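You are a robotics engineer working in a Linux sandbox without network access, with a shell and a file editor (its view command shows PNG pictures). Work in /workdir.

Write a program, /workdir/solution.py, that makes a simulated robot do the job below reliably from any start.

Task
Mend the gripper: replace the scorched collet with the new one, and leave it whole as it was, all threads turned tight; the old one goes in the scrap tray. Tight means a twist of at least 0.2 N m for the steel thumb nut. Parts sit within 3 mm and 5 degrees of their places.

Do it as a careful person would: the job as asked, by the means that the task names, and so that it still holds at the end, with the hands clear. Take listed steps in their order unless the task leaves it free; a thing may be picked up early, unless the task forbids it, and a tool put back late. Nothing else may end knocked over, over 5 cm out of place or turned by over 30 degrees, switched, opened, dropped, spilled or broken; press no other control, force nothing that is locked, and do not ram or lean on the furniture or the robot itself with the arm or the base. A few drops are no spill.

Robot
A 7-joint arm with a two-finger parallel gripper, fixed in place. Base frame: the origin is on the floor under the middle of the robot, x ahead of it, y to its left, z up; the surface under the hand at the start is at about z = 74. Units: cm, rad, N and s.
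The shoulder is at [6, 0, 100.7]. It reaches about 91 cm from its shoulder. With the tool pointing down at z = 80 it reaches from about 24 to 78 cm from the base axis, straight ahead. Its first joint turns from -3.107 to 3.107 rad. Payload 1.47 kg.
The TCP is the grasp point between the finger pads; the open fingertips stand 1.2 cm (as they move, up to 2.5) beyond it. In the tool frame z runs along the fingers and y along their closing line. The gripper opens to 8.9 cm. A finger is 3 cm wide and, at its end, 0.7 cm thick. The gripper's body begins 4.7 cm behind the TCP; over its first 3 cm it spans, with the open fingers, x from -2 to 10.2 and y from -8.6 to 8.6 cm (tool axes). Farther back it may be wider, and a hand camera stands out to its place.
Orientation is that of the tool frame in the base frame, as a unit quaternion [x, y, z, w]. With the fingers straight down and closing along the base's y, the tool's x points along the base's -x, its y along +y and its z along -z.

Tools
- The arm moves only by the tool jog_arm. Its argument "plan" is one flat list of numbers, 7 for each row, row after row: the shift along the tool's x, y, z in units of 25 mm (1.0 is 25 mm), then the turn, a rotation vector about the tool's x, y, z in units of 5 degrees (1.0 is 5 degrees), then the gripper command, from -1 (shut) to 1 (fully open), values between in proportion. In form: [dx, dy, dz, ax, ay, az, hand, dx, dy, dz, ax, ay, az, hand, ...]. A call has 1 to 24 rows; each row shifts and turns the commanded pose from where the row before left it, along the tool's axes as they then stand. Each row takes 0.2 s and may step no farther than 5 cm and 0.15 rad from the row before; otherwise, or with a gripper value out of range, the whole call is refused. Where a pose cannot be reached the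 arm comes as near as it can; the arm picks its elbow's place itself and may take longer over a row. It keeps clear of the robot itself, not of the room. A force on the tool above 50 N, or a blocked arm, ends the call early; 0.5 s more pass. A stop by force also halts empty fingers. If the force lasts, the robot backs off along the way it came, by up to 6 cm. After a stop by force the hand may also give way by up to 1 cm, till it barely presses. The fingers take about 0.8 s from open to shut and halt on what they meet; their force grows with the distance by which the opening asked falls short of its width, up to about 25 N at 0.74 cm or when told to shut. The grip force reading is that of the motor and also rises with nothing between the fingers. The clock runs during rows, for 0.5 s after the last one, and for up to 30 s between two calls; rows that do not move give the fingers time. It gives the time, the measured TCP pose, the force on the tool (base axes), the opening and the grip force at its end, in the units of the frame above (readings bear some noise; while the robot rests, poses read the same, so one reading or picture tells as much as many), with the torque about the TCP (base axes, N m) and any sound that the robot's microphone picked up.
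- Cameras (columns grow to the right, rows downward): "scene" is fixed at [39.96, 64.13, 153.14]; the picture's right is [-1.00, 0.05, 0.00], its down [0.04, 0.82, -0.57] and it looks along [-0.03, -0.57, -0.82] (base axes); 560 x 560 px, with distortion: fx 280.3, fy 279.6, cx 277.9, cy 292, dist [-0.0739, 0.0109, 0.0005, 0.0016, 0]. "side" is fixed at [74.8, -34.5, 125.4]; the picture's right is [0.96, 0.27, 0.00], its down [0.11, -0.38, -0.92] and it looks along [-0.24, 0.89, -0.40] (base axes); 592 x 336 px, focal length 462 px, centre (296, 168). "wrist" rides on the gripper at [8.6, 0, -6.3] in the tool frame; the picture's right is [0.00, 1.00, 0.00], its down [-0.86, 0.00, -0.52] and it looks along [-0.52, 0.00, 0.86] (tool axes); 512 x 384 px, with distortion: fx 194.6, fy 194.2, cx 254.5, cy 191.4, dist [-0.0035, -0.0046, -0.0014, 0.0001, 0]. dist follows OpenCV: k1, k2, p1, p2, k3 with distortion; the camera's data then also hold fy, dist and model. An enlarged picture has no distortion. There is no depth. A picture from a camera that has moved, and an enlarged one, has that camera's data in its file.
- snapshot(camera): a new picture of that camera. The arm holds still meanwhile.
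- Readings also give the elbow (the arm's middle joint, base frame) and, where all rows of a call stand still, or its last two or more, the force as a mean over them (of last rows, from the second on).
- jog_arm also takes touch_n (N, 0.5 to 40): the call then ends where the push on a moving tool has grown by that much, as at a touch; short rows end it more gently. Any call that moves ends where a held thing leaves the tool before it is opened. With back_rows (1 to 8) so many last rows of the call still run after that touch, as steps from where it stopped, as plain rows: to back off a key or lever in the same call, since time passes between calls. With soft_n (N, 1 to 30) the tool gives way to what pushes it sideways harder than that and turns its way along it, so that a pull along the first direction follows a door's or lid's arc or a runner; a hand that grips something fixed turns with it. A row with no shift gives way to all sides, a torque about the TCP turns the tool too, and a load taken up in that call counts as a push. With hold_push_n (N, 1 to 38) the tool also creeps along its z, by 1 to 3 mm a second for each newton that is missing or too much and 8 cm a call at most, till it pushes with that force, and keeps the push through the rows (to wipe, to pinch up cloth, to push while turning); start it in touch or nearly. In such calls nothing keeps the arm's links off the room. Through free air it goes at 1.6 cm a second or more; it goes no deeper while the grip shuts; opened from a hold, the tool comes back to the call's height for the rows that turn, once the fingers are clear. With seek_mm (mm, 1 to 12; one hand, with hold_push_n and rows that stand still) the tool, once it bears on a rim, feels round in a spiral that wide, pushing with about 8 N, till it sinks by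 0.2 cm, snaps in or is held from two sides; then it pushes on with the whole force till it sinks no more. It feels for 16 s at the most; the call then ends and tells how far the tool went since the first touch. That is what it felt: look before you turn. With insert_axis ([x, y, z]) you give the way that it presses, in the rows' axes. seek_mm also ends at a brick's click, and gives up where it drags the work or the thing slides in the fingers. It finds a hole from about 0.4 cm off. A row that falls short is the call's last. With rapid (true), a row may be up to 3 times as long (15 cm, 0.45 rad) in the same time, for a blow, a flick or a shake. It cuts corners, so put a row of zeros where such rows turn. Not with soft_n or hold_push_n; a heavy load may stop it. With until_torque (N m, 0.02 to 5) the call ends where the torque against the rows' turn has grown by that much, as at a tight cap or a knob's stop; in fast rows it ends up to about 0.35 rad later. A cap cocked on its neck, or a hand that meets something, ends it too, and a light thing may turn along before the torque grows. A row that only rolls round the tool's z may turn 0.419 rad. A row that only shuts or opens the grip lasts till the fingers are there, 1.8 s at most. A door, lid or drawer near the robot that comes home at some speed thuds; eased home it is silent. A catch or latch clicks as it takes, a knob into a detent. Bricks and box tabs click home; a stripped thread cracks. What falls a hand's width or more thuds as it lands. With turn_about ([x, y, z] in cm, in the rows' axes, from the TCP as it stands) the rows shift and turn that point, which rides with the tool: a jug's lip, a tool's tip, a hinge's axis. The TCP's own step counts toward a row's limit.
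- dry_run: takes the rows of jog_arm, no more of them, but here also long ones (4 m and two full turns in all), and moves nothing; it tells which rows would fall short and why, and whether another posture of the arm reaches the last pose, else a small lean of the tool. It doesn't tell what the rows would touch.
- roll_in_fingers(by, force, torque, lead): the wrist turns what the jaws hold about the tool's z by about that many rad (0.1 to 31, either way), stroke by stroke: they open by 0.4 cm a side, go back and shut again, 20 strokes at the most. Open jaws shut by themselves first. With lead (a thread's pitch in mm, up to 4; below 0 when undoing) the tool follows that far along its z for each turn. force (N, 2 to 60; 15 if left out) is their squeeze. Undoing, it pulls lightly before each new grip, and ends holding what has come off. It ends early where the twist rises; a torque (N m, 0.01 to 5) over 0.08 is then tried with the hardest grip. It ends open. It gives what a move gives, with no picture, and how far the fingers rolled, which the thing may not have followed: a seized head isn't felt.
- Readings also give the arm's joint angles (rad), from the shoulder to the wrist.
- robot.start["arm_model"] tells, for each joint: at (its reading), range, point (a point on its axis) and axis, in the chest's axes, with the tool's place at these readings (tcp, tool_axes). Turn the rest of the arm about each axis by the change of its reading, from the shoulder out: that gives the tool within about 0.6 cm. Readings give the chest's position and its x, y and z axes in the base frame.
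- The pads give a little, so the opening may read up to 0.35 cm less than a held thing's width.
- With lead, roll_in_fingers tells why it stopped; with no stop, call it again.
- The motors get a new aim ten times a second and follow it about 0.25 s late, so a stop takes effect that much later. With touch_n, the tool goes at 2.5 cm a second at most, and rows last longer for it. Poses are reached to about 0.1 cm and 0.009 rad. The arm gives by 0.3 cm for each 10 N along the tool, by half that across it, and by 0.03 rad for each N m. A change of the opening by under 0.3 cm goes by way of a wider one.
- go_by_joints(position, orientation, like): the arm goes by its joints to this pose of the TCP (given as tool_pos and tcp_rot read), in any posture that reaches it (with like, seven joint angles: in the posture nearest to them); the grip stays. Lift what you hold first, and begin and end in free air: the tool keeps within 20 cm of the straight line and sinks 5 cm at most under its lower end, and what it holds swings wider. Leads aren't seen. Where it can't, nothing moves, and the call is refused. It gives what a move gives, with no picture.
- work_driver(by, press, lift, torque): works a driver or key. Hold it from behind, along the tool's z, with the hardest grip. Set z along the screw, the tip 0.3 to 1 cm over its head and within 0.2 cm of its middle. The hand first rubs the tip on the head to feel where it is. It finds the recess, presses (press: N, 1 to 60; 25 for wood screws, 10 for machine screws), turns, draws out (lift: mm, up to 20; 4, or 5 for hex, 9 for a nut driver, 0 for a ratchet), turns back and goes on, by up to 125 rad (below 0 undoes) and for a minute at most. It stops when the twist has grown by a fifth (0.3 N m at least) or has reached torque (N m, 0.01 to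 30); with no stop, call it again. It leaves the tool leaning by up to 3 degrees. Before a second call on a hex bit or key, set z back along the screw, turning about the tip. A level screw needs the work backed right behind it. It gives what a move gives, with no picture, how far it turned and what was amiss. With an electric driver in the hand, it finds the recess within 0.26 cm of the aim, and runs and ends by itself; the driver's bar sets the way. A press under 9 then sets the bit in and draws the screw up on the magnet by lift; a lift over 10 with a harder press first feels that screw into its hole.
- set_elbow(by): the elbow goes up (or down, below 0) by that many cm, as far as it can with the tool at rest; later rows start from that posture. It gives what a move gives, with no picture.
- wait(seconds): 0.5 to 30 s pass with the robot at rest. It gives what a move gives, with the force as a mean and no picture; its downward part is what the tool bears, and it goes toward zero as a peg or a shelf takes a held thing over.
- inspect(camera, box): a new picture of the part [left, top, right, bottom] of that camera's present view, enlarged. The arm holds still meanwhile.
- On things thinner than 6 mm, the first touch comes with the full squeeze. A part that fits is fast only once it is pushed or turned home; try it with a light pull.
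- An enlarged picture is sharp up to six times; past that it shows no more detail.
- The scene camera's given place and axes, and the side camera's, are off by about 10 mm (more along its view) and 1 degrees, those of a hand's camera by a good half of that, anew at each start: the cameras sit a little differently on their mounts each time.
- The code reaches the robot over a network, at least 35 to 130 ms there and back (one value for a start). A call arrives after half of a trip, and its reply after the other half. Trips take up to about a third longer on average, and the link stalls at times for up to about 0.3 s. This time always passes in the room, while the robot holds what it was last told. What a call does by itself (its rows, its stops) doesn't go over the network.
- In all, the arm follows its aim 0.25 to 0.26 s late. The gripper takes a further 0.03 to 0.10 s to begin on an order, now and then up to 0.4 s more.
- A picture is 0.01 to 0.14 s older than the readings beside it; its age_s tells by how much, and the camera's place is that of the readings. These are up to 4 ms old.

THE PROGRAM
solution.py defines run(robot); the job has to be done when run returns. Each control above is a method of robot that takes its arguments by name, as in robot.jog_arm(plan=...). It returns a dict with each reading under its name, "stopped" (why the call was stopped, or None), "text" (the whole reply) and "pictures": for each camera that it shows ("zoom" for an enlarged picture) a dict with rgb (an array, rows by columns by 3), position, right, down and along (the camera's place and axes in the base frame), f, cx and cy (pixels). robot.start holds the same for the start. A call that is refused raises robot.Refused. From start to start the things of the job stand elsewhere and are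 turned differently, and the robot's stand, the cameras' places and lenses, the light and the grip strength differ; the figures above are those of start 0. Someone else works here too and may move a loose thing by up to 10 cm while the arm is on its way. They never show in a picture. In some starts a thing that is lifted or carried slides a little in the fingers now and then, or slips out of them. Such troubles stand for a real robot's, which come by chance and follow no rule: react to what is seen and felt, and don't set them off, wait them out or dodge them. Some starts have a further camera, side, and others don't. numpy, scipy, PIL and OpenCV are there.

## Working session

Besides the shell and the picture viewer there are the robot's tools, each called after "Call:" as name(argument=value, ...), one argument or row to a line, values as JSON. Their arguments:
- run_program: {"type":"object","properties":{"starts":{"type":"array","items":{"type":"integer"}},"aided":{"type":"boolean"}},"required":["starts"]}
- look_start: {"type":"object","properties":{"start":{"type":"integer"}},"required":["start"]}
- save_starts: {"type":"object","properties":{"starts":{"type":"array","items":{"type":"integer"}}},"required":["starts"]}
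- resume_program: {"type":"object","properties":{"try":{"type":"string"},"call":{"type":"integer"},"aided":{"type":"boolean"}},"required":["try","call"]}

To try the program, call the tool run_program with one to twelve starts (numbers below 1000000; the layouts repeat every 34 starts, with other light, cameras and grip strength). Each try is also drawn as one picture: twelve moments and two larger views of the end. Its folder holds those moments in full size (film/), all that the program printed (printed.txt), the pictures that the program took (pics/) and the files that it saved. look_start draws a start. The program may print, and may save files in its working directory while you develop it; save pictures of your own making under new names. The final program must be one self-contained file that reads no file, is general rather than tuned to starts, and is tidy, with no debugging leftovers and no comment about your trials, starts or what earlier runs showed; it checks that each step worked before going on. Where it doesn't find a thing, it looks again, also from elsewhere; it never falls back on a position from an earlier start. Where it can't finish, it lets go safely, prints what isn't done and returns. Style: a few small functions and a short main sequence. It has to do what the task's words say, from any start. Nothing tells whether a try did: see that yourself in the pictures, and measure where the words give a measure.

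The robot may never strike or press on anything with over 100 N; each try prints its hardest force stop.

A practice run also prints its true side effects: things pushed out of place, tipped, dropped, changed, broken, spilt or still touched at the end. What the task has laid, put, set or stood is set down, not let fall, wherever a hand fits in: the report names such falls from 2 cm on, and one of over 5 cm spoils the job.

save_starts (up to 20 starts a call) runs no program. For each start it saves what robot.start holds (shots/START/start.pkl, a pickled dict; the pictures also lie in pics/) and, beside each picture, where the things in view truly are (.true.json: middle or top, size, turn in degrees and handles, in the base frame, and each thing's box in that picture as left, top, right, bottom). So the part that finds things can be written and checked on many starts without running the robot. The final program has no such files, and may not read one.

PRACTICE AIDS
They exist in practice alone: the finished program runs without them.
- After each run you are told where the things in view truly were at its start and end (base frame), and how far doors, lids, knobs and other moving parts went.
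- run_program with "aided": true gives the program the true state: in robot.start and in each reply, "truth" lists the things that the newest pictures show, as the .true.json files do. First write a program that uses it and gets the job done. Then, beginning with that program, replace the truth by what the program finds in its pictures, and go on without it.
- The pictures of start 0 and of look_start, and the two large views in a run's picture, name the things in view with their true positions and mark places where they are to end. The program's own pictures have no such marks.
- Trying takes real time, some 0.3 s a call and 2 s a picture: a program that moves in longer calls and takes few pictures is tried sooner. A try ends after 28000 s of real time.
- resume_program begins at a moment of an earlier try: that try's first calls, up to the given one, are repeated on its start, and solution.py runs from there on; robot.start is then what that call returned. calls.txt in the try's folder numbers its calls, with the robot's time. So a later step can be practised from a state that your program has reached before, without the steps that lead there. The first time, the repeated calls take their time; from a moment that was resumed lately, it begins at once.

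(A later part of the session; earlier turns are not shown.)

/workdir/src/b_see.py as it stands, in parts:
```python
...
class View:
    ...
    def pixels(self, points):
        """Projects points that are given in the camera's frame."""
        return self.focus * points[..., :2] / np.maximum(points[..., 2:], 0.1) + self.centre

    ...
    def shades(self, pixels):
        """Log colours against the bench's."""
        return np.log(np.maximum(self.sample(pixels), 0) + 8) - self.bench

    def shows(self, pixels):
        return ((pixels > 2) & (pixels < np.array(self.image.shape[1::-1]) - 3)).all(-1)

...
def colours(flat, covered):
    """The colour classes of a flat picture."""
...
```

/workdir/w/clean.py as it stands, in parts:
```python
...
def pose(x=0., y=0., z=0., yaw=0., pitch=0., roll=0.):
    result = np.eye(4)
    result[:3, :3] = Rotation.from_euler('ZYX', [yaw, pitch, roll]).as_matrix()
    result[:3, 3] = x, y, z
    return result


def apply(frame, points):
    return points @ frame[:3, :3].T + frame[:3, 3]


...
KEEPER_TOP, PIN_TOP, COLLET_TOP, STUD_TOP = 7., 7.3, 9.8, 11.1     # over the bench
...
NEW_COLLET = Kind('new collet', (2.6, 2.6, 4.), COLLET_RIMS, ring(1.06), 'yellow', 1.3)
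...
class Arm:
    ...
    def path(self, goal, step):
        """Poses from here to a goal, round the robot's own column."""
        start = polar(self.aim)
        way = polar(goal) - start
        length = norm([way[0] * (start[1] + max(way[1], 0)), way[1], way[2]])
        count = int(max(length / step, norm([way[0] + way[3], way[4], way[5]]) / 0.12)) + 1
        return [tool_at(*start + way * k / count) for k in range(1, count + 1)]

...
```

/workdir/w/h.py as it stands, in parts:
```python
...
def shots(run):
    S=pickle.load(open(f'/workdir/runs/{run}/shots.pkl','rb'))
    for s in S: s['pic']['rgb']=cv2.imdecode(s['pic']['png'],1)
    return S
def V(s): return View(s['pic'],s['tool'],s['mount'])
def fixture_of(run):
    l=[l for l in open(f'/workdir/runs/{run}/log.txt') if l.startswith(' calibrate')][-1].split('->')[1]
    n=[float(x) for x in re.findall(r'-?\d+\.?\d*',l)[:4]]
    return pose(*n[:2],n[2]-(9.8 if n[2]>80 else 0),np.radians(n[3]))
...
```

```bash
cd /workdir && cat src/e_job.py; cat mk.sh; cat w/dev.py
```

```text
# ---------------------------------------------------------------- the job

RIGHTING = 0.45     # the tool's pitch on a fallen part, from which it can turn by a quarter without meeting the bench


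def grasp_pose(kind, place, pitch=0.):
    """The tool's pose on a part. A hand that leans back grips with the low corner of its fingers."""
    corner = np.clip(3 * pitch, -1.2, 0)
    shift = 0 if pitch < RIGHTING else -0.3 if kind.round else kind.size[2] - 0.8
    tips = kind.grip + (1.5 + corner) * abs(np.sin(pitch)) - kind.size[2]
    return place @ pose(shift, 0, tips, pitch=pitch) @ DOWN @ pose(-corner, 0, -fingertip(kind.size[1]))


def opening_for(kind):
    return norm(kind.size[:2]) + 1.2 if kind.righted else kind.size[1] + 1.4


def attitudes(kind):
    """The ways in which a part may stand or lie. A nut on its head comes first, as it looks like an upright one too."""
    while kind.righted:
        kind = kind.righted
    fallen = [other for other in FALLEN if other.name == kind.name]
    return [other for other in fallen if other.round] + [kind] + [other for other in fallen if not other.round]


def all_round(place):
    """A place, turned in all the ways that the wrist can follow."""
    return [turned_to(place, polar(place)[0] + yaw) for yaw in np.arange(-2.6, 2.7, 0.2)]


class Job:
    def __init__(self, robot):
        self.arm = Arm(robot)
        self.held = self.grip = None      # the part in the hand, and its pose in the tool's frame
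        self.tried = []                   # grasps that have failed since the last good one

    # ------------------------------------------------------------ what stands where

    def part(self, kind, x, top):
        """A part of the stack. Its frames are turned as the hand will be that takes it."""
        home, spot = self.fixture @ pose(x, 0, top), self.bench.reserve(kind)
        if polar(spot)[3] < -np.pi / 2:
            home, spot = home @ pose(yaw=np.pi), spot @ pose(yaw=np.pi)
        if kind is NUT:
            home = turned_to(home, polar(home)[0] - SWING)
        return Part(kind, home, home, spot)

    def boxes(self, but):
        """The fixture and all loose things but one, as (top, size)."""
        boxes = [(part.place, part.kind.size) for part in self.parts if part is not but]
        if but is not self.tray:
            boxes += [(self.tray.place @ top, size) for top, size in TRAY_BOXES]
        return boxes + [(self.fixture @ top, size) for top, size in FIXTURE_BOXES]

    def ground(self, points, but, margin=0.):
        """The height of what is known to lie under points."""
        return np.max([np.where(beside(points, top, size) < margin, top[2, 3], self.fixture[2, 3])
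                       for top, size in self.boxes(but)], 0)

    def rests(self, part, kind, place):
        """Whether a part at this place would neither float nor stand inside another thing."""
        return abs(self.ground(place[:3, 3], part) + kind.size[2] - place[2, 3]) < 0.15

    def in_tray(self, part):
        return beside(part.place[:3, 3], self.tray.place, TRAY.size) < -1

    def room(self, tool, part):
        """How good a tool pose at a part is: within reach, with the hand clear, and not one that has just failed."""
        points = apply(tool, hand_outline(opening_for(part.kind)))
        yaw, pitch = polar(tool)[3:5]
        return (2 * min(1.5, reach_left(tool), reach_left(at_height(tool, SAFE_Z)))
                + min(1.2, *(gap(points, *box).min() for box in self.boxes(part))) - 2 * self.bench.crowding(points)
                - 0.1 * max(0, 30 - norm(points[-1, :2] - SHOULDER[:2])) - 0.1 * apart(tool, part.place)
                + (0.9 if pitch > 0.4 else 0.3 * (pitch - (pitch < -0.01)))
                - np.interp(abs(yaw), [0, SWING, 2.8, 2.9], [0, 0.05, 0.4, 9])
                - sum(1.5 * np.exp(-2 * norm(tool - other) ** 2) for other in self.tried))

    def roomiest(self, places):
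        """The best of several places for the held part. A fallen one needs room to be set right, too."""
        part, kind = self.held, self.held.kind
        return max(places, key=lambda place: self.room(place @ inv(self.grip), part)
                   + (self.room(grasp_pose(kind, place, RIGHTING), part) if kind.righted else 0))

    # ------------------------------------------------------------ finding

    def sightings(self, part, view, middle, levels=(), spread=16):
        """Places in a picture that look like the part, on the bench or on other levels; the likeliest first."""
        found = [(score, kind, place) for kind, z in product(attitudes(part.kind), {self.fixture[2, 3], *levels})
                 for score, place in candidates(view, kind, at_height(middle, z + kind.size[2]), spread)
                 if score > 0.45 and self.rests(part, kind, place)]
        return [place for _, _, place in sorted(found, key=itemgetter(0), reverse=True)]

    def guesses(self, part):
        """Where a loose thing may be: where it was last, on anything near there, then ever farther on the bench."""
        yield part.place
        levels = [top[2, 3] for top, size in self.boxes(part) if min(size[:2]) > 4 and part.kind.small]
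        spots = [self.fixture @ pose(x, y) for x, y in product((-36, -18, 0, 18, 36), (-22, -6, 10))]
        given = []
        for spot in [part.place] + sorted(spots, key=lambda spot: apart(spot, part.place)):
            view = self.arm.look(spot, 16 + part.kind.size[0] / 2, HIGH_Z)
            for place in self.sightings(part, view, spot, levels if spot is part.place else ())[:6]:
                if all(apart(place, other) > 1 for other in given):
                    given.append(place)
                    yield place

    def look_closely(self, part, guess):
        """The ways in which a part seems to rest near a place: (score, kind, place)."""
        ground = at_height(guess, self.ground(guess[:3, 3], part))
        view = self.arm.look(raised(ground, part.kind.size[2]), 5 + part.kind.size[0] / 2)
        for kind in attitudes(part.kind):
            score, place = recognise(view, kind, raised(ground, kind.size[2]))
            if self.rests(part, kind, place):
                yield score, kind, place

    def find(self, part):
        """Looks till the part is plainly seen. If it leans or is half hidden, the best likeness has to do."""
        best = (0,)
        for seen in (seen for guess in self.guesses(part) for seen in self.look_closely(part, guess)):
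            best = max(best, seen, key=itemgetter(0))
            if best[0] > 0.7:
                break
        if best[0] < 0.5:
            raise Trouble(f"the {part.kind.name} can't be found")
        _, part.kind, place = best
        turned = not part.kind.righted and np.cos(heading(place) - heading(part.place)) < 0
        part.place = place @ pose(yaw=np.pi * turned)

    def still_there(self, part):
        """Looks once more from where the hand is, past the fingers."""
        score, place = recognise(self.arm.view(part.place, part.kind.size[0] / 2 + 1.5), part.kind.shape, part.place, 0.5)
        part.place = place if score > 0.4 else part.place
        return score > 0.4

    def at_home(self, part, sure=0.55):
        return recognise(self.arm.look(part.home, 5 + part.kind.size[0] / 2), part.kind, part.home, 0.2)[0] > sure

    # ------------------------------------------------------------ taking

    def grasps(self, part):
        """The tool poses in which a part may be gripped. Those that lean forward are for setting it right."""
        kind, place = part.kind, part.place
        if place is part.home:
            return [grasp_pose(kind, place)]
        if not kind.small:
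            return [grasp_pose(kind, place @ pose(x)) for x in (0, -2, 2)]
        ways = list(product(all_round(place), np.arange(0, -1, -0.15)))
        if kind.righted:
            ends = [place, place @ pose(yaw=np.pi)] if kind.righted is SPACER else [place]
            ways += product(all_round(place) if kind.round else ends, [RIGHTING])
        return [grasp_pose(kind, *way) for way in ways]

    def take(self, part):
        """Grips a part, undoes it if need be, and lifts it clear. Gives the pitch of the hand."""
        arm, kind, loose = self.arm, part.kind, part.place is not part.home
        grasp = max(self.grasps(part), key=lambda tool: self.room(tool, part))
        self.tried.append(grasp)
        pitch = polar(grasp)[4]
        askew = kind.righted and pitch < 0.4
        arm.jaws(opening_for(kind))
        above = raised(grasp, kind.size[2] + (2 if kind.righted else 0.6))
        arm.travel(above)
        arm.settle(above, 0.08)
        if not arm.feel(grasp[2, 3], 0.3) and arm.z > grasp[2, 3] + 0.3:
            raise Missed(f'something is in the way at the {kind.name}')
        if loose and not kind.righted and not self.still_there(part) and not kind.small:
            raise Missed(f'the {kind.name} is no longer there')
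        arm.jaws(0)
        if abs(arm.width - kind.size[1]) > 0.35 and not askew:
            raise Missed(f'the {kind.name} is gripped badly')
        x, _, z = (inv(arm.tool) @ part.place)[:3, 3]
        yaw = heading(part.place) - heading(grasp) if askew else 0
        self.held, self.grip = part, pose(x, 0, z) @ DOWN @ pose(pitch=-pitch) @ pose(yaw=yaw)
        if kind is NUT and not loose:
            self.unscrew(part)
        if not arm.feel(self.clear_height(arm.tool), 0.4):
            raise Missed(f"the {kind.name} doesn't come free")
        self.tried.clear()
        return pitch

    def drag(self, plate):
        """Pulls a plate that lies too near the fixture away from it, with a corner of the fingers in a hole."""
        hole = max((plate.place @ pose(x) for x in PINS[1:3]), key=lambda hole: (inv(self.fixture) @ hole)[0, 3])
        tool = turned_to(hole, heading(self.fixture) + np.pi / 2) @ pose(-0.7, pitch=LOOK) @ DOWN @ pose(1.5, 0, -fingertip(0))
        pull = pose(*-max(11.5 + (inv(self.fixture) @ hole)[1, 3], 3) * self.fixture[:3, 1])
        self.arm.jaws(0.1)
        self.arm.travel(raised(tool, 2))
        self.arm.feel(self.arm.z - 4.5)
        self.arm.rise(self.arm.z + 0.15)
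        self.arm.move(pull @ self.arm.aim, 0.3, touch_n=12)
        plate.place = pull @ plate.place

    def carry(self, part, put):
        """Takes a part and puts it somewhere, beginning anew when it is missed or lost.

        A part that has fallen over, or that can't be taken squarely from the bench, is first stood on its spot.
        """
        for _ in range(16):
            try:
                if part.place is not part.home:
                    self.find(part)
                if part is self.old and self.in_tray(part):
                    return
                x, y, z = (inv(self.fixture) @ part.place)[:3, 3] - [0, 0, part.kind.size[2]]
                if not part.kind.small and abs(x) < 18 and -10.5 < y < 0 and z < 2:
                    self.drag(part)
                    continue
                pitch = self.take(part)
                if pitch > 0.4:
                    self.set_right()
                elif part.kind.righted or put == self.seat and (pitch < -0.05 or z > 0.2):
                    self.park()
                else:
                    return put()
            except Missed:
                self.recover(part)
        raise Trouble(f"the {part.kind.name} couldn't be moved")

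    def let_go(self):
        """Lowers what may still be between the fingers till it stands, opens them and lifts the hand."""
        arm = self.arm
        with suppress(Missed):
            if self.held:
                arm.jaws(0)
                arm.feel(BENCH, 0.3)
        self.held = None
        arm.jaws(arm.opening or min(arm.width + 1.4, OPEN))
        with suppress(Missed):
            arm.feel(max(arm.z, SAFE_Z), 0.5)

    def recover(self, part):
        """Frees the hand after a miss. A part that was missed or lost at its own place may still be there."""
        near_home = part.place is part.home
        if self.held:
            part.place = at_height(turned_to(self.arm.tool @ self.grip, heading(part.place)), part.place[2, 3])
            near_home = apart(part.place, part.home) < 4
        self.let_go()
        if near_home:
            part.place = part.home if self.at_home(part, 0.33) else part.place.copy()

    # ------------------------------------------------------------ putting

    def clear_height(self, tool):
        """The least height of the tool at which the hand and what it holds pass safely over everything."""
        kind = self.held.kind
        points = apply(tool, np.vstack([hand_outline(kind.size[1]), apply(self.grip, kind.rims[:, 0] - [0, 0, kind.size[2]])]))
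        under = np.maximum(self.ground(points, self.held, 2), self.fixture[2, 3] + 2.8)
        return tool[2, 3] + (under + 1.8 - points[:, 2]).max()

    def haul(self, place):
        """Takes the held part over a place: low, and over the fixture only by the short way from its front."""
        arm, goal = self.arm, place @ inv(self.grip)
        gates = [pose(*-10 * self.fixture[:3, 1]) @ tool for tool in (arm.aim, goal)
                 if beside(tool[:3, 3], self.fixture, STRIPPER.size) < 0 and apart(arm.tool, goal) > 1]
        for stop in gates + [goal]:
            z = max(map(self.clear_height, [arm.tool] + arm.path(stop, 1.5)))
            arm.rise(z, 2.5)
            arm.move(at_height(stop, z), 2.5)

    def release(self, place):
        self.held.place = place
        self.arm.jaws(opening_for(self.held.kind))
        self.held = None
        self.arm.rise(SAFE_Z, 2)

    def set_down(self, place):
        """Lowers the held part till it stands, and lets go. False if it meets something else."""
        depth = (place @ inv(self.grip))[2, 3]
        self.haul(place)
        self.arm.feel(depth + 0.8, 0.5)
        if self.arm.feel(depth - 1.5, 0.12) or self.arm.z > depth + 1.3:
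            return False
        self.release(at_height(turned_to(self.arm.tool @ self.grip, heading(place)), place[2, 3]))
        return True

    def park(self):
        part = self.held
        for _ in range(3):
            spot = at_height(part.spot, self.fixture[2, 3] + part.kind.size[2])
            part.place = spot
            if self.set_down(self.roomiest(all_round(spot)) if part.kind.small else spot):
                return
            part.spot = turned_to(self.bench.reserve(part.kind), heading(part.spot))
        raise Trouble(f"the {part.kind.name} can't be set down")

    def set_right(self):
        """Parks a fallen part with a quarter turn toward upright."""
        was, self.held.kind = self.held.kind, self.held.kind.righted
        down, up = (kind.size[2] / 2 * kind.round for kind in (was, was.righted))
        self.grip = self.grip @ pose(z=-down, pitch=np.pi / 2) @ pose(z=up)
        self.park()

    def scrap(self):
        for _ in range(4):
            floor = raised(self.tray.place, TRAY_FLOOR - TRAY.size[2] + self.held.kind.size[2])
            self.old.place = floor
            floor = self.roomiest(turned_to(floor @ pose(x, y), polar(floor)[0]) @ pose(pitch=pitch)
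                                  for x, y, pitch in product(range(-3, 4), range(-2, 3), (0, -0.15, -0.3, -0.45)))
            self.haul(floor)
            if self.still_there(self.tray) and self.set_down(floor):
                return
            self.find(self.tray)
        raise Trouble("the scorched collet can't be put in the tray")

    def gauge(self):
        """Measures how the part lies between the fingers."""
        kind, guess = self.held.kind, self.arm.tool @ self.grip
        self.grip = inv(self.arm.tool) @ measure(self.arm.view(guess, kind.size[0] / 2 + 1.5), kind.shape, guess)

    def seat(self):
        """Slides the held part down its pin or studs."""
        arm, part = self.arm, self.held
        place = part.home @ (pose(z=THREAD, yaw=2 * SWING) if part.kind is NUT else pose())
        entry = at_height(place, self.fixture[2, 3] + (PIN_TOP if part is self.new else STUD_TOP) + part.kind.size[2] + 0.3)
        self.haul(place)
        for x, y in ((0, 0), (0, 0), (.15, 0), (-.15, 0), (0, .15), (0, -.15), (.3, 0), (-.3, 0)):
            self.gauge()
            arm.settle(entry @ pose(x, y) @ inv(self.grip))
            depth = (place @ inv(self.grip))[2, 3]
            arm.feel(depth - 0.4)
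            if arm.z < depth + 0.3 and (part.kind is not NUT or self.run_down(part)):
                return self.release(part.home)
            arm.feel(self.clear_height(arm.tool), 0.4)
        self.park()
        raise Missed(f"the {part.kind.name} doesn't go home")

    # ------------------------------------------------------------ the nuts

    def stroke(self, nut, angle, rate=0.4, **stops):
        """Grips a nut anew and turns it along its thread, clockwise from above. Gives the angle that the hand went."""
        def place(turned):
            height = np.clip(nut.place[2, 3] - nut.home[2, 3] - turned * LEAD / (2 * np.pi), 0, THREAD)
            return turned_to(raised(nut.home, height), polar(nut.home)[0] + angle / 2 - turned)

        self.arm.jaws(opening_for(NUT))
        self.arm.spin(grasp_pose(NUT, place(0)))
        self.arm.settle(grasp_pose(NUT, place(0)), 0.1)
        self.arm.jaws(0)
        self.arm.spin(grasp_pose(NUT, place(angle)), rate, **stops)
        turned = angle / 2 - polar(self.arm.tool)[3]
        nut.place = place(turned)
        return turned

    def comes_off(self):
        """Pulls lightly at the nut in the hand."""
        return self.arm.move(raised(self.arm.aim, 0.9), 0.15, touch_n=6)

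    def unscrew(self, nut):
        for _ in range(20):
            self.stroke(nut, -2 * SWING)
            if self.comes_off():
                return
        raise Trouble("a thumb nut doesn't come off")

    def run_down(self, nut):
        """Screws a nut to just short of its seat, as one nut alone would tilt the stack. False if it doesn't catch."""
        nut.place = raised(nut.home, THREAD)
        self.stroke(nut, 2 * SWING)
        if self.comes_off():
            return False
        for _ in range(10):
            self.stroke(nut, 2 * SWING, until_torque=TIGHT)
            if nut.place[2, 3] < nut.home[2, 3] + 1.2 * LEAD:
                return True
        raise Trouble('a thumb nut jams on its thread')

    def tighten(self, nut):
        """Gives a nut a short stroke. If it resists at once it is tight, and is turned on till the fingers slip."""
        above = raised(grasp_pose(NUT, turned_to(nut.home, polar(nut.home)[0] + SWING / 2)), 2)
        self.arm.travel(above)
        self.arm.settle(above, 0.08)
        self.arm.feel(above[2, 3] - 1.9, 0.3)
        tight = self.stroke(nut, SWING, 0.11, until_torque=TIGHT) < 0.6
        if tight:
            self.stroke(nut, 1.6, 0.11)
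        self.arm.jaws(opening_for(NUT))
        return tight

    # ------------------------------------------------------------ the steps

    def survey(self):
        """Finds the gripper, its scorched collet, the new one and the tray, and room for the parts."""
        arm = self.arm
        self.fixture = find_fixture(arm)
        views = [arm.look(self.fixture @ pose(x, y), 50, HIGH_Z) for x, y in ((-22, -14), (22, -14), (0, 0))]
        self.bench = Bench(views, self.fixture)
        pins = scorched_pins(arm.look(raised(self.fixture, COLLET_TOP), 9, HIGH_Z - 8), self.fixture)
        if len(pins) != 1:
            raise Trouble(f'{len(pins)} collets look scorched')
        keeper, stripper = self.part(KEEPER, 0, KEEPER_TOP), self.part(STRIPPER, 0, COLLET_TOP)
        self.nuts = [self.part(NUT, x, COLLET_TOP + NUT.size[2]) for x in STUDS]
        spacers = [self.part(SPACER, x, KEEPER_TOP + SPACER.size[2]) for x in STUDS]
        self.stack = [keeper, *spacers, stripper, *self.nuts]
        self.new = self.part(NEW_COLLET, pins[0], COLLET_TOP)
        self.old = Part(OLD_COLLET, self.new.home, self.new.home, self.new.spot)
        self.tray = Part(TRAY, self.fixture)
        self.parts = [*self.stack, self.old, self.new]
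        for part in (self.new, self.tray):
            seen = (place for view in views[::-1] for place in self.sightings(part, view, self.fixture, spread=36))
            part.place = next(seen, self.fixture)
            self.find(part)

    def take_apart(self):
        for part in self.stack[::-1]:
            self.carry(part, self.park)

    def change_collet(self):
        self.carry(self.old, self.scrap)
        self.carry(self.new, self.seat)

    def put_together(self):
        for part in self.stack:
            self.carry(part, self.seat)

    def tighten_nuts(self):
        """Tightens the nuts in turn, till each has been found tight three times."""
        tight = np.zeros(2)
        for _ in range(14):
            tight += [self.tighten(nut) for nut in self.nuts]
            if tight.min() >= 3:
                return
        raise Trouble("the thumb nuts don't get tight")

    def check(self):
        for part in (self.new, *self.stack[-3:]):
            if not self.at_home(part):
                raise Trouble(f"the {part.kind.name} isn't in its place")
        self.find(self.old)
        if not self.in_tray(self.old):
            raise Trouble("the scorched collet isn't in the tray")

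    def withdraw(self):
        """Sets down what the hand holds, and takes the hand clear."""
        with suppress(Trouble):
            if self.held and self.arm.feel(SAFE_Z):
                self.park()
        self.let_go()
        self.arm.unwind(polar(self.arm.tool)[0])


def run(robot):
    job = Job(robot)
    steps = [job.survey, job.take_apart, job.change_collet, job.put_together, job.tighten_nuts, job.check]
    try:
        while steps:
            steps[0]()
            steps.pop(0)
    except (Trouble, robot.Refused) as trouble:
        print(f'Stopped: {trouble}. Not done: {", ".join(step.__name__.replace("_", " ") for step in steps)}.')
    with suppress(Trouble, robot.Refused):
        job.withdraw()
#!/bin/sh
cd /workdir; cat src/a_geo.py src/b_see.py src/c_arm.py src/d_site.py src/e_job.py > w/clean.py
if [ "$1" = clean ]; then cp w/clean.py solution.py; else cat w/clean.py w/dev.py $1 > solution.py; fi
python3 -c "exec(open('/workdir/solution.py').read())"; wc -l w/clean.py


# ================================================================ DEV LOGGING
import pickle, time, traceback
np.set_printoptions(suppress=True, precision=2, linewidth=200)
_LOG = None; _SHOTS = []; _T = {'t': 0, 'truth': []}
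def log(*a):
    global _LOG
    if _LOG is None: _LOG = open('log.txt', 'w')
    print(*a, file=_LOG, flush=True)
def _p(f):
    if f is None or not isinstance(f, np.ndarray) or f.shape != (4, 4):
        k = getattr(f, 'kind', f); return k.name + (' INVERTED' if k.round else ' LYING') * bool(k.righted) if isinstance(k, Kind) else getattr(f, '__name__', f)
    up = f if f[2, 2] > 0 else f @ DOWN
    return '%s%s' % (f[:3, 3], Rotation.from_matrix(up[:3, :3]).as_euler('ZYX', degrees=True).round(1))
_note = Arm.note
def _note2(self, r, aim=None):
    _T['t'] = r['t']
    try: _note(self, r, aim)
    finally:
        ex = {k: v for k, v in r.items() if k not in ('text', 'pictures', 'truth', 'chest position', 'chest axes', 't', 'tool_pos', 'tcp_rot', 'contact_force', 'torque', 'gripper_width', 'grasp_force', 'joint angles', 'elbow', "joints allow a turn about the tool's z of", 'mean force', 'arm_model') and v}
        log('     .', r['t'], _p(self.tool), 'aim', (self.aim - self.tool)[:3, 3], 'F', r['contact_force'], 'Tz', r['torque'][2], 'w', r['gripper_width'], r['grasp_force'], 'q3', r['joint angles'][2], 'q5', r['joint angles'][4], 'q7', r['joint angles'][6], 'ez', r['elbow'][2], str(ex)[:330].replace('the force on the tool changed by as much as was asked', 'touch') if ex else '')
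Arm.note = _note2
_view = Arm.view
def _view2(self, place, span):
    robot = self.robot
    class R:
        def inspect(s, **k):
            r = robot.inspect(**k); _T['truth'] = r.get('truth', [])
            pic = dict(r['pictures']['zoom']); pic['png'] = cv2.imencode('.png', pic.pop('rgb'))[1]
            _SHOTS.append(dict(pic=pic, tool=self.tool, mount=self.mount, place=place, truth=_T['truth'], t=_T['t'], tag='<'.join([f.name for f in traceback.extract_stack()[-4::-1] if f.name != 'g'][:2])))
            log('   shot', len(_SHOTS) - 1, k['box']); return r
    self.robot = R()
    try: return _view(self, place, span)
    finally: self.robot = robot
Arm.view = _view2
def _truth(kind, place):
    c = [t for t in _T['truth'] if kind.name in t['name'] and 'centre' in t]
    if not c or place is None: return 'truth %s' % [(t['centre'], t['yaw'], t['tilt']) for t in c]
    t = min(c, key=lambda t: norm(t['centre'][:2] - place[:2, 3]))
    return 'ERR %s yaw %s tilt %s' % (raised(place, 0)[:3, 3] - place[:3, 2] * kind.size[2] / 2 * (kind.round or not kind.righted) - t['centre'], t['yaw'], t['tilt'])
def _wrap(owner, name, ind, extra=None):
    f = owner[name] if isinstance(owner, dict) else getattr(owner, name)
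    def g(*a, **k):
        args = [_p(x) for x in a if not isinstance(x, (Job, Arm, View, Bench))]
        if not extra: log(ind + name.upper(), _T['t'], *args)
        t0 = time.process_time()
        try: r = f(*a, **k)
        except Exception as e:
            log(ind + name.upper(), 'RAISED', repr(e)); raise
        if extra: log(ind + name, *args, '->', extra(a, r), '(%.1fs)' % (time.process_time() - t0))
        return r
    g.__name__ = name
    owner.__setitem__(name, g) if isinstance(owner, dict) else setattr(owner, name, g)
G = globals()
for n in ('survey', 'take_apart', 'change_collet', 'put_together', 'tighten_nuts', 'check', 'withdraw', 'carry', 'recover'): _wrap(Job, n, '')
for n in ('find', 'take', 'seat', 'set_down', 'scrap', 'unscrew', 'set_right', 'release', 'let_go', 'drag'): _wrap(Job, n, ' ')
_wrap(Job, 'tighten', '', lambda a, r: '%.2f' % r)
_wrap(Job, 'stroke', '   ', lambda a, r: '%.2f z %.2f' % (r, a[0].arm.z))
_wrap(Job, 'run_down', ' ', lambda a, r: r)
_wrap(Job, 'roomiest', '  ', lambda a, r: '%s polar %s room %.1f' % (_p(r), polar(r @ inv(a[0].grip)), a[0].room(r @ inv(a[0].grip), a[0].held)))
_wrap(Job, 'grasps', '  ', lambda a, r: (lambda t: '%s polar %s room %.1f' % (_p(t), polar(t), a[0].room(t, a[1])))(max(r, key=lambda t: a[0].room(t, a[1]))))
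_wrap(Bench, 'reserve', '  ', lambda a, r: '%s local %s' % (_p(r), (inv(a[0].fixture) @ r)[:2, 3]))
_wrap(Arm, 'feel', '   ', lambda a, r: '%s z %.2f' % (r, a[0].z))
_wrap(Arm, 'settle', '   ', lambda a, r: 'off %s' % ((a[0].tool - a[1])[:3, 3]))
_wrap(G, 'calibrate', ' ', lambda a, r: '%s %s' % (_p(r), _truth(STRIPPER, None)))
_wrap(G, 'fit', '     ', lambda a, r: '%s %.2f' % (r[0].round(3).tolist(), r[1]))
_fit = G['fit']
_wrap(G, 'recognise', '  ', lambda a, r: '%.2f %s %s' % (r[0], _p(r[1]), _truth(a[1], r[1] if r[0] > 0.5 else None)))
_wrap(G, 'measure', '  ', lambda a, r: 'moved %s %s' % (_p(inv(a[2]) @ r), _truth(a[1], r)))
_wrap(Job, 'at_home', '  ', lambda a, r: r)
_wrap(Job, 'sightings', '  ', lambda a, r: [_p(x) for x in r])
_wrap(Job, 'haul', '  '); _wrap(Arm, 'unwind', '  ')
_wrap(G, 'candidates', '   ', lambda a, r: ['%.2f %s' % (x[0], x[1][:3, 3]) for x in r[:3]])
_wrap(G, 'tint', '   ', lambda a, r: '%.2f' % r)
_p0 = _p
def _p(f):
    if callable(f) or hasattr(f, '__next__') or isinstance(f, (list, tuple)) or (isinstance(f, np.ndarray) and f.shape != (4, 4)): return getattr(f, '__name__', '')
    return _p0(f)
_run = run
def run(robot):
    try: _run(robot)
    except Exception:
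        log(traceback.format_exc()); raise
    finally: pickle.dump(_SHOTS, open('shots.pkl', 'wb'))
```

```bash
cd /workdir && ls runs/025_start27 && cat w/h.py && cat w/sum.sh w/slips.py && grep -n "recognise scorched" runs/025_start27/log.txt | head -60
```

```text
calls.txt
film
film.png
log.txt
pics
printed.txt
shots.pkl
solution.py
import pickle,glob,time,sys,re
exec(open('/workdir/w/clean.py').read())
np.set_printoptions(suppress=True,precision=2,linewidth=170)
def shots(run):
    S=pickle.load(open(f'/workdir/runs/{run}/shots.pkl','rb'))
    for s in S: s['pic']['rgb']=cv2.imdecode(s['pic']['png'],1)
    return S
def V(s): return View(s['pic'],s['tool'],s['mount'])
def fixture_of(run):
    l=[l for l in open(f'/workdir/runs/{run}/log.txt') if l.startswith(' calibrate')][-1].split('->')[1]
    n=[float(x) for x in re.findall(r'-?\d+\.?\d*',l)[:4]]
    return pose(*n[:2],n[2]-(9.8 if n[2]>80 else 0),np.radians(n[3]))
def sheet(ims,cols,out='/workdir/w/m.png'):
    ims=list(ims)
    while len(ims)%cols: ims.append(ims[0]*0)
    cv2.imwrite(out,np.vstack([np.hstack(ims[i:i+cols]) for i in range(0,len(ims),cols)]))
def tile(s,txt,sc=1):
    im=cv2.resize(np.ascontiguousarray(s['pic']['rgb'][...,::-1]),(int(512*sc),int(384*sc)),interpolation=cv2.INTER_AREA); cv2.putText(im,txt,(3,14),0,0.45,(0,255,255),1); return im
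def overlay(s,kind,place,txt='',sc=1):
    v=V(s); im=np.ascontiguousarray(s['pic']['rgb'][...,::-1])
    for p in v.pixels(apply(inv(v.camera)@place,kind.rims[:,0])): cv2.circle(im,(int(p[0]*16),int(p[1]*16)),14,(0,0,255),-1,cv2.LINE_AA,4)
    im=cv2.resize(im,(int(512*sc),int(384*sc)),interpolation=cv2.INTER_AREA); cv2.putText(im,txt,(3,14),0,0.45,(0,255,255),1); return im
#!/bin/sh
for r in /workdir/runs/$1*; do echo "== $(basename $r) $(cat $r/printed.txt | cut -c1-100)"; grep 'RAISED' $r/log.txt | grep -v '^CARRY\|^ SEAT\|^ SET_DOWN' | sed 's/^ *//; s/Missed//' | cut -c1-70 | uniq -c | sed 's/^ *//' | tr '\n' ';'; echo " seats $(grep -c '^ SEAT [0-9]' $r/log.txt) gauges $(grep -c '^  measure' $r/log.txt) maxq3 $(grep -o 'q3 [-0-9.]*' $r/log.txt | tr -d - | sort -k2 -n | tail -1) reach $(grep -c 'out of reach' $r/log.txt)"; awk '/^TIGHTEN_NUTS/{p=1} p' $r/log.txt | grep '   stroke' | awk '{printf "%s ", $(NF-3)}'; echo; done
import glob,re,sys
for r in sorted(glob.glob('/workdir/runs/'+sys.argv[1]+'_*')):
    try: L=open(r+'/log.txt').read().split('\n')
    except: continue
    carry=''
    for i,l in enumerate(L):
        if l.startswith('CARRY') and 'RAISED' not in l: carry=l.split(' ',2)[2]
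        if l.startswith('RECOVER') and 'RAISED' not in l:
            why=[x for x in L[i-4:i] if 'RAISED' in x]
            if not why or 'empty' not in why[-1]: continue
            pos=[x for x in L[i-12:i] if x.startswith('     .')][-2:]
            tr=next((x for x in L[i:i+60] if 'recognise' in x),'')
            print(r[-11:].strip('/s'),carry,'|',why[0].split()[0],' -> '.join(re.search(r'\[[^\]]*\]',p).group(0) for p in pos),'|',tr[tr.find('ERR') if 'ERR' in tr else tr.find('truth'):][:110])
473:  recognise scorched collet [ 56.5  -18.28  79.02][-102.5    0.     0. ] -> -0.00 [ 57.45 -17.07  79.02][-102.5    0.     0. ] truth [([36.2, -16.1, 76.1], -73.0, 90)] (0.1s)
475:  recognise scorched collet LYING [ 56.5  -18.28  76.47][-102.5    0.     0. ] -> 0.00 [ 54.45 -19.67  76.47][84.6  0.   0. ] truth [([36.2, -16.1, 76.1], -73.0, 90)] (0.8s)
499:  recognise scorched collet [ 46.85 -34.3   78.02][-89.9   0.    0. ] -> 0.68 [ 46.07 -35.31  78.02][-89.9   0.    0. ] ERR [  9.87 -19.21  -0.08] yaw -73.0 tilt 90 (0.1s)
501:  recognise scorched collet LYING [ 46.85 -34.3   75.47][-89.9   0.    0. ] -> 0.48 [ 46.15 -36.1   75.47][-62.2   0.    0. ] truth [([36.2, -16.1, 76.1], -73.0, 90)] (0.8s)
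522:  recognise scorched collet [ 45.55 -34.41  78.02][-89.9   0.    0. ] -> 0.66 [ 45.84 -35.39  78.02][-89.9   0.    0. ] ERR [  9.64 -19.29  -0.08] yaw -73.0 tilt 90 (0.0s)
524:  recognise scorched collet LYING [ 45.55 -34.41  75.47][-89.9   0.    0. ] -> 0.49 [ 46.25 -36.1   75.47][-33.5   0.    0. ] truth [([36.2, -16.1, 76.1], -73.0, 90)] (0.7s)
```

```bash
cd /workdir && cat > w/e8.py <<'E'
exec(open('/workdir/w/h.py').read())
import os
for run in sorted(glob.glob('runs/022_*')+glob.glob('runs/025_*')):
    run=os.path.basename(run); S=shots(run); F=fixture_of(run)
    i=[k for k,s in enumerate(S) if s['tag']=='look<survey'][-1]
    v=V(S[i]); out=[]
    for pin in (-1.8,1.8):
        px=v.pixels(apply(inv(v.camera)@F@pose(pin,0,COLLET_TOP),NEW_COLLET.face[None,:,0])); sh=v.shades(px)[0]
        c=colours(v.shades(px),v.shows(px))
        r,g,b=np.median(sh,0); out.append('r-g %.2f b-g %.2f g %.2f light %.2f Y %.2f B %.2f'%(r-g,b-g,g,(r+g+b)/3,c['yellow'].mean(),c['brown'].mean()))
    print(run,' | '.join(out))
E
python3 w/e8.py; sed -n 465,540p runs/025_start27/log.txt | grep -v '^     \.' | cut -c1-220
```

```text
022_start0 r-g 0.38 b-g -0.18 g -0.58 light -0.51 Y 0.00 B 1.00 | r-g 0.28 b-g -0.93 g 0.23 light 0.01 Y 1.00 B 0.00
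022_start10 r-g 0.40 b-g -0.20 g -0.55 light -0.48 Y 0.00 B 1.00 | r-g 0.28 b-g -0.96 g 0.25 light 0.03 Y 1.00 B 0.00
022_start12 r-g 0.39 b-g -0.20 g -0.61 light -0.54 Y 0.00 B 1.00 | r-g 0.29 b-g -0.98 g 0.21 light -0.01 Y 1.00 B 0.00
022_start15 r-g 0.40 b-g -0.19 g -0.51 light -0.44 Y 0.00 B 1.00 | r-g 0.28 b-g -0.98 g 0.29 light 0.05 Y 1.00 B 0.00
022_start16 r-g 0.43 b-g -0.26 g -0.61 light -0.55 Y 0.00 B 1.00 | r-g 0.32 b-g -1.13 g 0.26 light -0.01 Y 1.00 B 0.00
022_start20 r-g 0.41 b-g -0.24 g -0.61 light -0.56 Y 0.00 B 1.00 | r-g 0.30 b-g -1.02 g 0.23 light -0.01 Y 1.00 B 0.00
022_start21 r-g 0.40 b-g -0.20 g -0.64 light -0.58 Y 0.00 B 1.00 | r-g 0.29 b-g -0.96 g 0.22 light -0.00 Y 1.00 B 0.00
022_start22 r-g 0.41 b-g -0.21 g -0.57 light -0.50 Y 0.00 B 1.00 | r-g 0.31 b-g -1.00 g 0.27 light 0.04 Y 1.00 B 0.00
022_start23 r-g 0.40 b-g -0.21 g -0.70 light -0.63 Y 0.00 B 1.00 | r-g 0.30 b-g -0.94 g 0.18 light -0.03 Y 1.00 B 0.00
022_start26 r-g 0.42 b-g -0.21 g -0.58 light -0.51 Y 0.00 B 1.00 | r-g 0.31 b-g -0.99 g 0.25 light 0.02 Y 1.00 B 0.00
022_start28 r-g 0.43 b-g -0.26 g -0.57 light -0.51 Y 0.00 B 1.00 | r-g 0.32 b-g -1.05 g 0.33 light 0.08 Y 1.00 B 0.00
022_start4 r-g 0.41 b-g -0.23 g -0.62 light -0.56 Y 0.00 B 1.00 | r-g 0.30 b-g -1.05 g 0.21 light -0.04 Y 1.00 B 0.00
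025_start1 r-g 0.41 b-g -0.21 g -0.61 light -0.54 Y 0.00 B 1.00 | r-g 0.30 b-g -1.03 g 0.24 light -0.01 Y 1.00 B 0.00
025_start24 r-g 0.40 b-g -0.19 g -0.58 light -0.51 Y 0.00 B 1.00 | r-g 0.29 b-g -1.00 g 0.24 light 0.01 Y 1.00 B 0.00
025_start25 r-g 0.42 b-g -0.24 g -0.61 light -0.55 Y 0.00 B 1.00 | r-g 0.31 b-g -1.07 g 0.22 light -0.04 Y 1.00 B 0.00
025_start27 r-g 0.40 b-g -0.20 g -0.59 light -0.52 Y 0.00 B 1.00 | r-g 0.29 b-g -0.97 g 0.28 light 0.05 Y 1.00 B 0.00
025_start29 r-g 0.38 b-g -0.17 g -0.51 light -0.44 Y 0.00 B 1.00 | r-g 0.28 b-g -0.93 g 0.26 light 0.05 Y 1.00 B 0.00
025_start30 r-g 0.40 b-g -0.21 g -0.53 light -0.47 Y 0.00 B 1.00 | r-g 0.29 b-g -0.99 g 0.28 light 0.05 Y 1.00 B 0.00
025_start31 r-g 0.40 b-g -0.19 g -0.59 light -0.52 Y 0.00 B 1.00 | r-g 0.30 b-g -0.97 g 0.22 light 0.00 Y 1.00 B 0.00
025_start32 r-g 0.40 b-g -0.23 g -0.64 light -0.58 Y 0.00 B 1.00 | r-g 0.31 b-g -1.01 g 0.20 light -0.03 Y 1.00 B 0.00
025_start33 r-g 0.40 b-g -0.20 g -0.66 light -0.59 Y 0.00 B 1.00 | r-g 0.30 b-g -0.98 g 0.21 light -0.02 Y 1.00 B 0.00
025_start5 r-g 0.40 b-g -0.19 g -0.63 light -0.56 Y 0.00 B 1.00 | r-g 0.31 b-g -0.94 g 0.20 light -0.01 Y 1.00 B 0.00
025_start6 r-g 0.40 b-g -0.21 g -0.56 light -0.49 Y 0.00 B 1.00 | r-g 0.30 b-g -1.02 g 0.24 light 0.00 Y 1.00 B 0.00
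025_start7 r-g 0.43 b-g -0.23 g -0.65 light -0.58 Y 0.00 B 1.00 | r-g 0.31 b-g -1.06 g 0.24 light -0.01 Y 1.00 B 0.00
   feel 90.0 0.5 -> True z 90.06 (0.0s)
 FIND 607.4 scorched collet
   shot 25 [188, 105, 334, 214]
   candidates scorched collet [ 56.5  -18.28  79.02][-102.5    0.     0. ] 2.0 0.1 -> ['0.00 [ 57.49 -17.06  79.02]', '0.00 [ 56.9  -19.7   79.02]', '0.00 [ 54.55 -18.77  79.02]'] (0.0s)
     fit   <lambda>   -> [0.016, -0.03, 0.0, 0.0, 0.0, 0.0] 0.43 (0.0s)
     fit   <lambda>   -> [-0.104, 0.069, 0.001, 0.0, 0.0, 0.0] 0.53 (0.0s)
  recognise scorched collet [ 56.5  -18.28  79.02][-102.5    0.     0. ] -> -0.00 [ 57.45 -17.07  79.02][-102.5    0.     0. ] truth [([36.2, -16.1, 76.1], -73.0, 90)] (0.1s)
   candidates scorched collet LYING [ 56.5  -18.28  76.47][-102.5    0.     0. ] 2.0 0.1 -> ['0.00 [ 54.45 -19.67  76.47]', '0.00 [ 58.66 -17.33  76.47]', '0.00 [ 58.47 -18.62  76.47]'] (0.8s)
  recognise scorched collet LYING [ 56.5  -18.28  76.47][-102.5    0.     0. ] -> 0.00 [ 54.45 -19.67  76.47][84.6  0.   0. ] truth [([36.2, -16.1, 76.1], -73.0, 90)] (0.8s)
   shot 26 [135, 78, 384, 265]
   candidates scorched collet [ 56.5  -18.28  78.41][-102.5    0.     0. ] 16 -> ['0.92 [ 61.75 -26.92  78.41]', '0.91 [ 61.76 -22.73  78.41]', '0.87 [ 61.71 -14.21  78.41]'] (0.1s)
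   candidates scorched collet [ 56.5  -18.28  78.02][-102.5    0.     0. ] 16 -> ['0.91 [ 61.83 -27.04  78.02]', '0.91 [ 61.86 -22.75  78.02]', '0.86 [ 61.8  -14.23  78.02]'] (0.1s)
   candidates scorched collet [ 56.5  -18.28  79.02][-102.5    0.     0. ] 16 -> ['0.92 [ 61.6  -26.69  79.02]', '0.91 [ 61.59 -22.59  79.02]', '0.89 [ 61.59 -14.29  79.02]'] (0.1s)
   candidates scorched collet [ 56.5  -18.28  78.82][-102.5    0.     0. ] 16 -> ['0.92 [ 61.67 -26.81  78.82]', '0.92 [ 61.68 -22.61  78.82]', '0.88 [ 61.59 -14.29  78.82]'] (0.1s)
   candidates scorched collet [ 56.5  -18.28  83.82][-102.5    0.     0. ] 16 -> ['0.80 [ 60.72 -21.88  83.82]', '0.74 [ 60.76 -25.37  83.82]', '0.69 [ 60.77 -14.72  83.82]'] (0.1s)
   candidates scorched collet LYING [ 56.5  -18.28  75.86][-102.5    0.     0. ] 16 -> ['0.55 [ 61.44 -22.35  75.86]', '0.55 [ 61.33 -14.54  75.86]', '0.53 [ 61.14 -26.89  75.86]'] (4.5s)
   candidates scorched collet LYING [ 56.5  -18.28  75.47][-102.5    0.     0. ] 16 -> ['0.56 [ 61.39 -14.24  75.47]', '0.55 [ 62.12 -23.42  75.47]', '0.54 [ 61.22 -27.01  75.47]'] (4.3s)
   candidates scorched collet LYING [ 56.5  -18.28  76.47][-102.5    0.     0. ] 16 -> ['0.55 [ 61.21 -14.61  76.47]', '0.54 [ 61.24 -22.3   76.47]', '0.51 [ 61.71 -27.12  76.47]'] (4.6s)
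   candidates scorched collet LYING [ 56.5  -18.28  76.27][-102.5    0.     0. ] 16 -> ['0.56 [ 61.18 -14.3   76.27]', '0.55 [ 61.34 -22.33  76.27]', '0.50 [ 61.8  -27.14  76.27]'] (4.7s)
   candidates scorched collet LYING [ 56.5  -18.28  81.27][-102.5    0.     0. ] 16 -> ['0.60 [ 60.36 -14.73  81.27]', '0.58 [ 60.33 -21.79  81.27]', '0.54 [ 60.62 -25.55  81.27]'] (4.5s)
  sightings scorched collet [ 56.5  -18.28  78.41][-102.5    0.     0. ]  -> [] (23.1s)
   shot 27 [149, 90, 370, 257]
   candidates scorched collet [ 54.52 -19.98  78.02][-89.9   0.    0. ] 16 -> ['0.87 [ 62.02 -22.37  78.02]', '0.86 [ 62.03 -26.67  78.02]', '0.85 [ 62.   -13.97  78.02]'] (0.1s)
   candidates scorched collet LYING [ 54.52 -19.98  75.47][-89.9   0.    0. ] 16 -> ['0.53 [ 61.13 -25.77  75.47]', '0.52 [ 61.82 -21.97  75.47]', '0.52 [ 61.6  -14.27  75.47]'] (4.3s)
  sightings scorched collet [ 54.52 -19.98  74.02][-89.9   0.    0. ]  -> ['[ 46.85 -34.3   78.02][-89.9   0.    0. ]'] (4.4s)
   shot 28 [190, 107, 330, 212]
   candidates scorched collet [ 46.85 -34.3   78.02][-89.9   0.    0. ] 2.0 0.1 -> ['0.70 [ 46.05 -35.3   78.02]', '0.16 [ 46.95 -36.3   78.02]', '0.01 [ 48.35 -34.7   78.02]'] (0.0s)
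     fit   <lambda>   -> [0.009, 0.021, 0.0, 0.0, 0.0, 0.0] 0.77 (0.0s)
     fit   <lambda>   -> [0.031, -0.044, 0.001, 0.0, 0.0, 0.0] 0.59 (0.0s)
  recognise scorched collet [ 46.85 -34.3   78.02][-89.9   0.    0. ] -> 0.68 [ 46.07 -35.31  78.02][-89.9   0.    0. ] ERR [  9.87 -19.21  -0.08] yaw -73.0 tilt 90 (0.1s)
   candidates scorched collet LYING [ 46.85 -34.3   75.47][-89.9   0.    0. ] 2.0 0.1 -> ['0.48 [ 46.15 -36.1   75.47]', '0.13 [ 47.45 -35.9   75.47]', '0.08 [ 46.35 -34.8   75.47]'] (0.8s)
  recognise scorched collet LYING [ 46.85 -34.3   75.47][-89.9   0.    0. ] -> 0.48 [ 46.15 -36.1   75.47][-62.2   0.    0. ] truth [([36.2, -16.1, 76.1], -73.0, 90)] (0.8s)
   shot 29 [148, 90, 370, 257]
   candidates scorched collet [ 70.52 -19.95  78.02][-89.9   0.    0. ] 16 -> ['0.83 [ 59.13 -26.67  78.02]', '0.38 [ 59.22 -22.47  78.02]', '0.31 [ 60.53 -26.27  78.02]'] (0.1s)
   candidates scorched collet LYING [ 70.52 -19.95  75.47][-89.9   0.    0. ] 16 -> ['0.54 [ 59.53 -26.97  75.47]', '0.49 [ 58.83 -25.87  75.47]', '0.45 [ 59.52 -22.67  75.47]'] (4.5s)
  sightings scorched collet [ 70.52 -19.95  74.02][-89.9   0.    0. ]  -> [] (4.6s)
   shot 30 [148, 92, 369, 258]
   candidates scorched collet [54.47 -1.98 78.02][-89.9   0.    0. ] 16 -> ['0.89 [ 62.21 -17.07  78.02]', '0.39 [ 61.   -14.97  78.02]', '0.16 [ 39.11 -16.72  78.02]'] (0.1s)
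   candidates scorched collet LYING [54.47 -1.98 75.47][-89.9   0.    0. ] 16 -> ['0.48 [ 61.41 -16.07  75.47]', '0.43 [ 62.71 -17.86  75.47]', '0.39 [63.85  7.04 75.47]'] (4.6s)
  sightings scorched collet [54.47 -1.98 74.02][-89.9   0.    0. ]  -> [] (4.8s)
   shot 31 [147, 99, 369, 266]
   candidates scorched collet [ 38.52 -20.02  78.02][-89.9   0.    0. ] 16 -> ['0.52 [ 45.55 -34.41  78.02]', '0.33 [ 46.45 -35.9   78.02]', '0.28 [ 37.   -15.63  78.02]'] (0.1s)
   candidates scorched collet LYING [ 38.52 -20.02  75.47][-89.9   0.    0. ] 16 -> ['0.57 [ 35.91 -16.13  75.47]', '0.41 [ 46.05 -36.    75.47]', '0.38 [ 35.71 -17.73  75.47]'] (4.4s)
  sightings scorched collet [ 38.52 -20.02  74.02][-89.9   0.    0. ]  -> ['[ 45.55 -34.41  78.02][-89.9   0.    0. ]'] (4.6s)
   shot 32 [191, 110, 331, 214]
   candidates scorched collet [ 45.55 -34.41  78.02][-89.9   0.    0. ] 2.0 0.1 -> ['0.67 [ 45.85 -35.41  78.02]', '0.28 [ 46.76 -36.4   78.02]', '0.01 [ 43.76 -36.41  78.02]'] (0.0s)
     fit   <lambda>   -> [-0.011, -0.015, -0.001, 0.0, 0.0, 0.0] 0.77 (0.0s)
     fit   <lambda>   -> [-0.082, -0.098, 0.001, 0.0, 0.0, 0.0] 0.75 (0.0s)
  recognise scorched collet [ 45.55 -34.41  78.02][-89.9   0.    0. ] -> 0.66 [ 45.84 -35.39  78.02][-89.9   0.    0. ] ERR [  9.64 -19.29  -0.08] yaw -73.0 tilt 90 (0.0s)
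   candidates scorched collet LYING [ 45.55 -34.41  75.47][-89.9   0.    0. ] 2.0 0.1 -> ['0.49 [ 46.25 -36.1   75.47]', '0.14 [ 47.55 -35.9   75.47]', '0.08 [ 46.15 -34.8   75.47]'] (0.7s)
  recognise scorched collet LYING [ 45.55 -34.41  75.47][-89.9   0.    0. ] -> 0.49 [ 46.25 -36.1   75.47][-33.5   0.    0. ] truth [([36.2, -16.1, 76.1], -73.0, 90)] (0.7s)
   shot 33 [147, 90, 370, 257]
   candidates scorched collet [ 54.56 -37.98  78.02][-89.9   0.    0. ] 16 -> ['0.87 [ 61.92 -23.57  78.02]', '0.80 [ 46.55 -36.3   78.02]', '0.48 [ 60.53 -25.17  78.02]'] (0.1s)
   candidates scorched collet LYING [ 54.56 -37.98  75.47][-89.9   0.    0. ] 16 -> ['0.50 [ 61.32 -23.47  75.47]', '0.47 [ 46.55 -36.1   75.47]', '0.47 [ 62.52 -22.16  75.47]'] (4.8s)
  sightings scorched collet [ 54.56 -37.98  74.02][-89.9   0.    0. ]  -> [] (4.9s)
   shot 34 [147, 91, 369, 257]
   candidates scorched collet [70.47 -1.95 78.02][-89.9   0.    0. ] 16 -> ['0.82 [ 59.31 -17.07  78.02]', '0.38 [ 59.8  -15.07  78.02]', '0.26 [ 61.   -15.67  78.02]'] (0.1s)
   candidates scorched collet LYING [70.47 -1.95 75.47][-89.9   0.    0. ] 16 -> ['0.51 [ 59.41 -16.47  75.47]', '0.48 [ 58.91 -17.77  75.47]', '0.24 [ 60.21 -17.57  75.47]'] (4.6s)
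  sightings scorched collet [70.47 -1.95 74.02][-89.9   0.    0. ]  -> [] (4.7s)
   shot 35 [148, 86, 369, 252]
   candidates scorched collet [ 70.56 -37.95  78.02][-89.9   0.    0. ] 16 -> ['0.40 [ 60.63 -24.37  78.02]', '0.19 [ 59.72 -23.37  78.02]', '0.14 [ 59.83 -26.17  78.02]'] (0.1s)
   candidates scorched collet LYING [ 70.56 -37.95  75.47][-89.9   0.    0. ] 16 -> ['0.38 [ 60.12 -23.47  75.47]', '0.26 [ 59.92 -21.97  75.47]', '0.24 [ 60.03 -24.77  75.47]'] (4.9s)
  sightings scorched collet [ 70.56 -37.95  74.02][-89.9   0.    0. ]  -> [] (5.1s)
```

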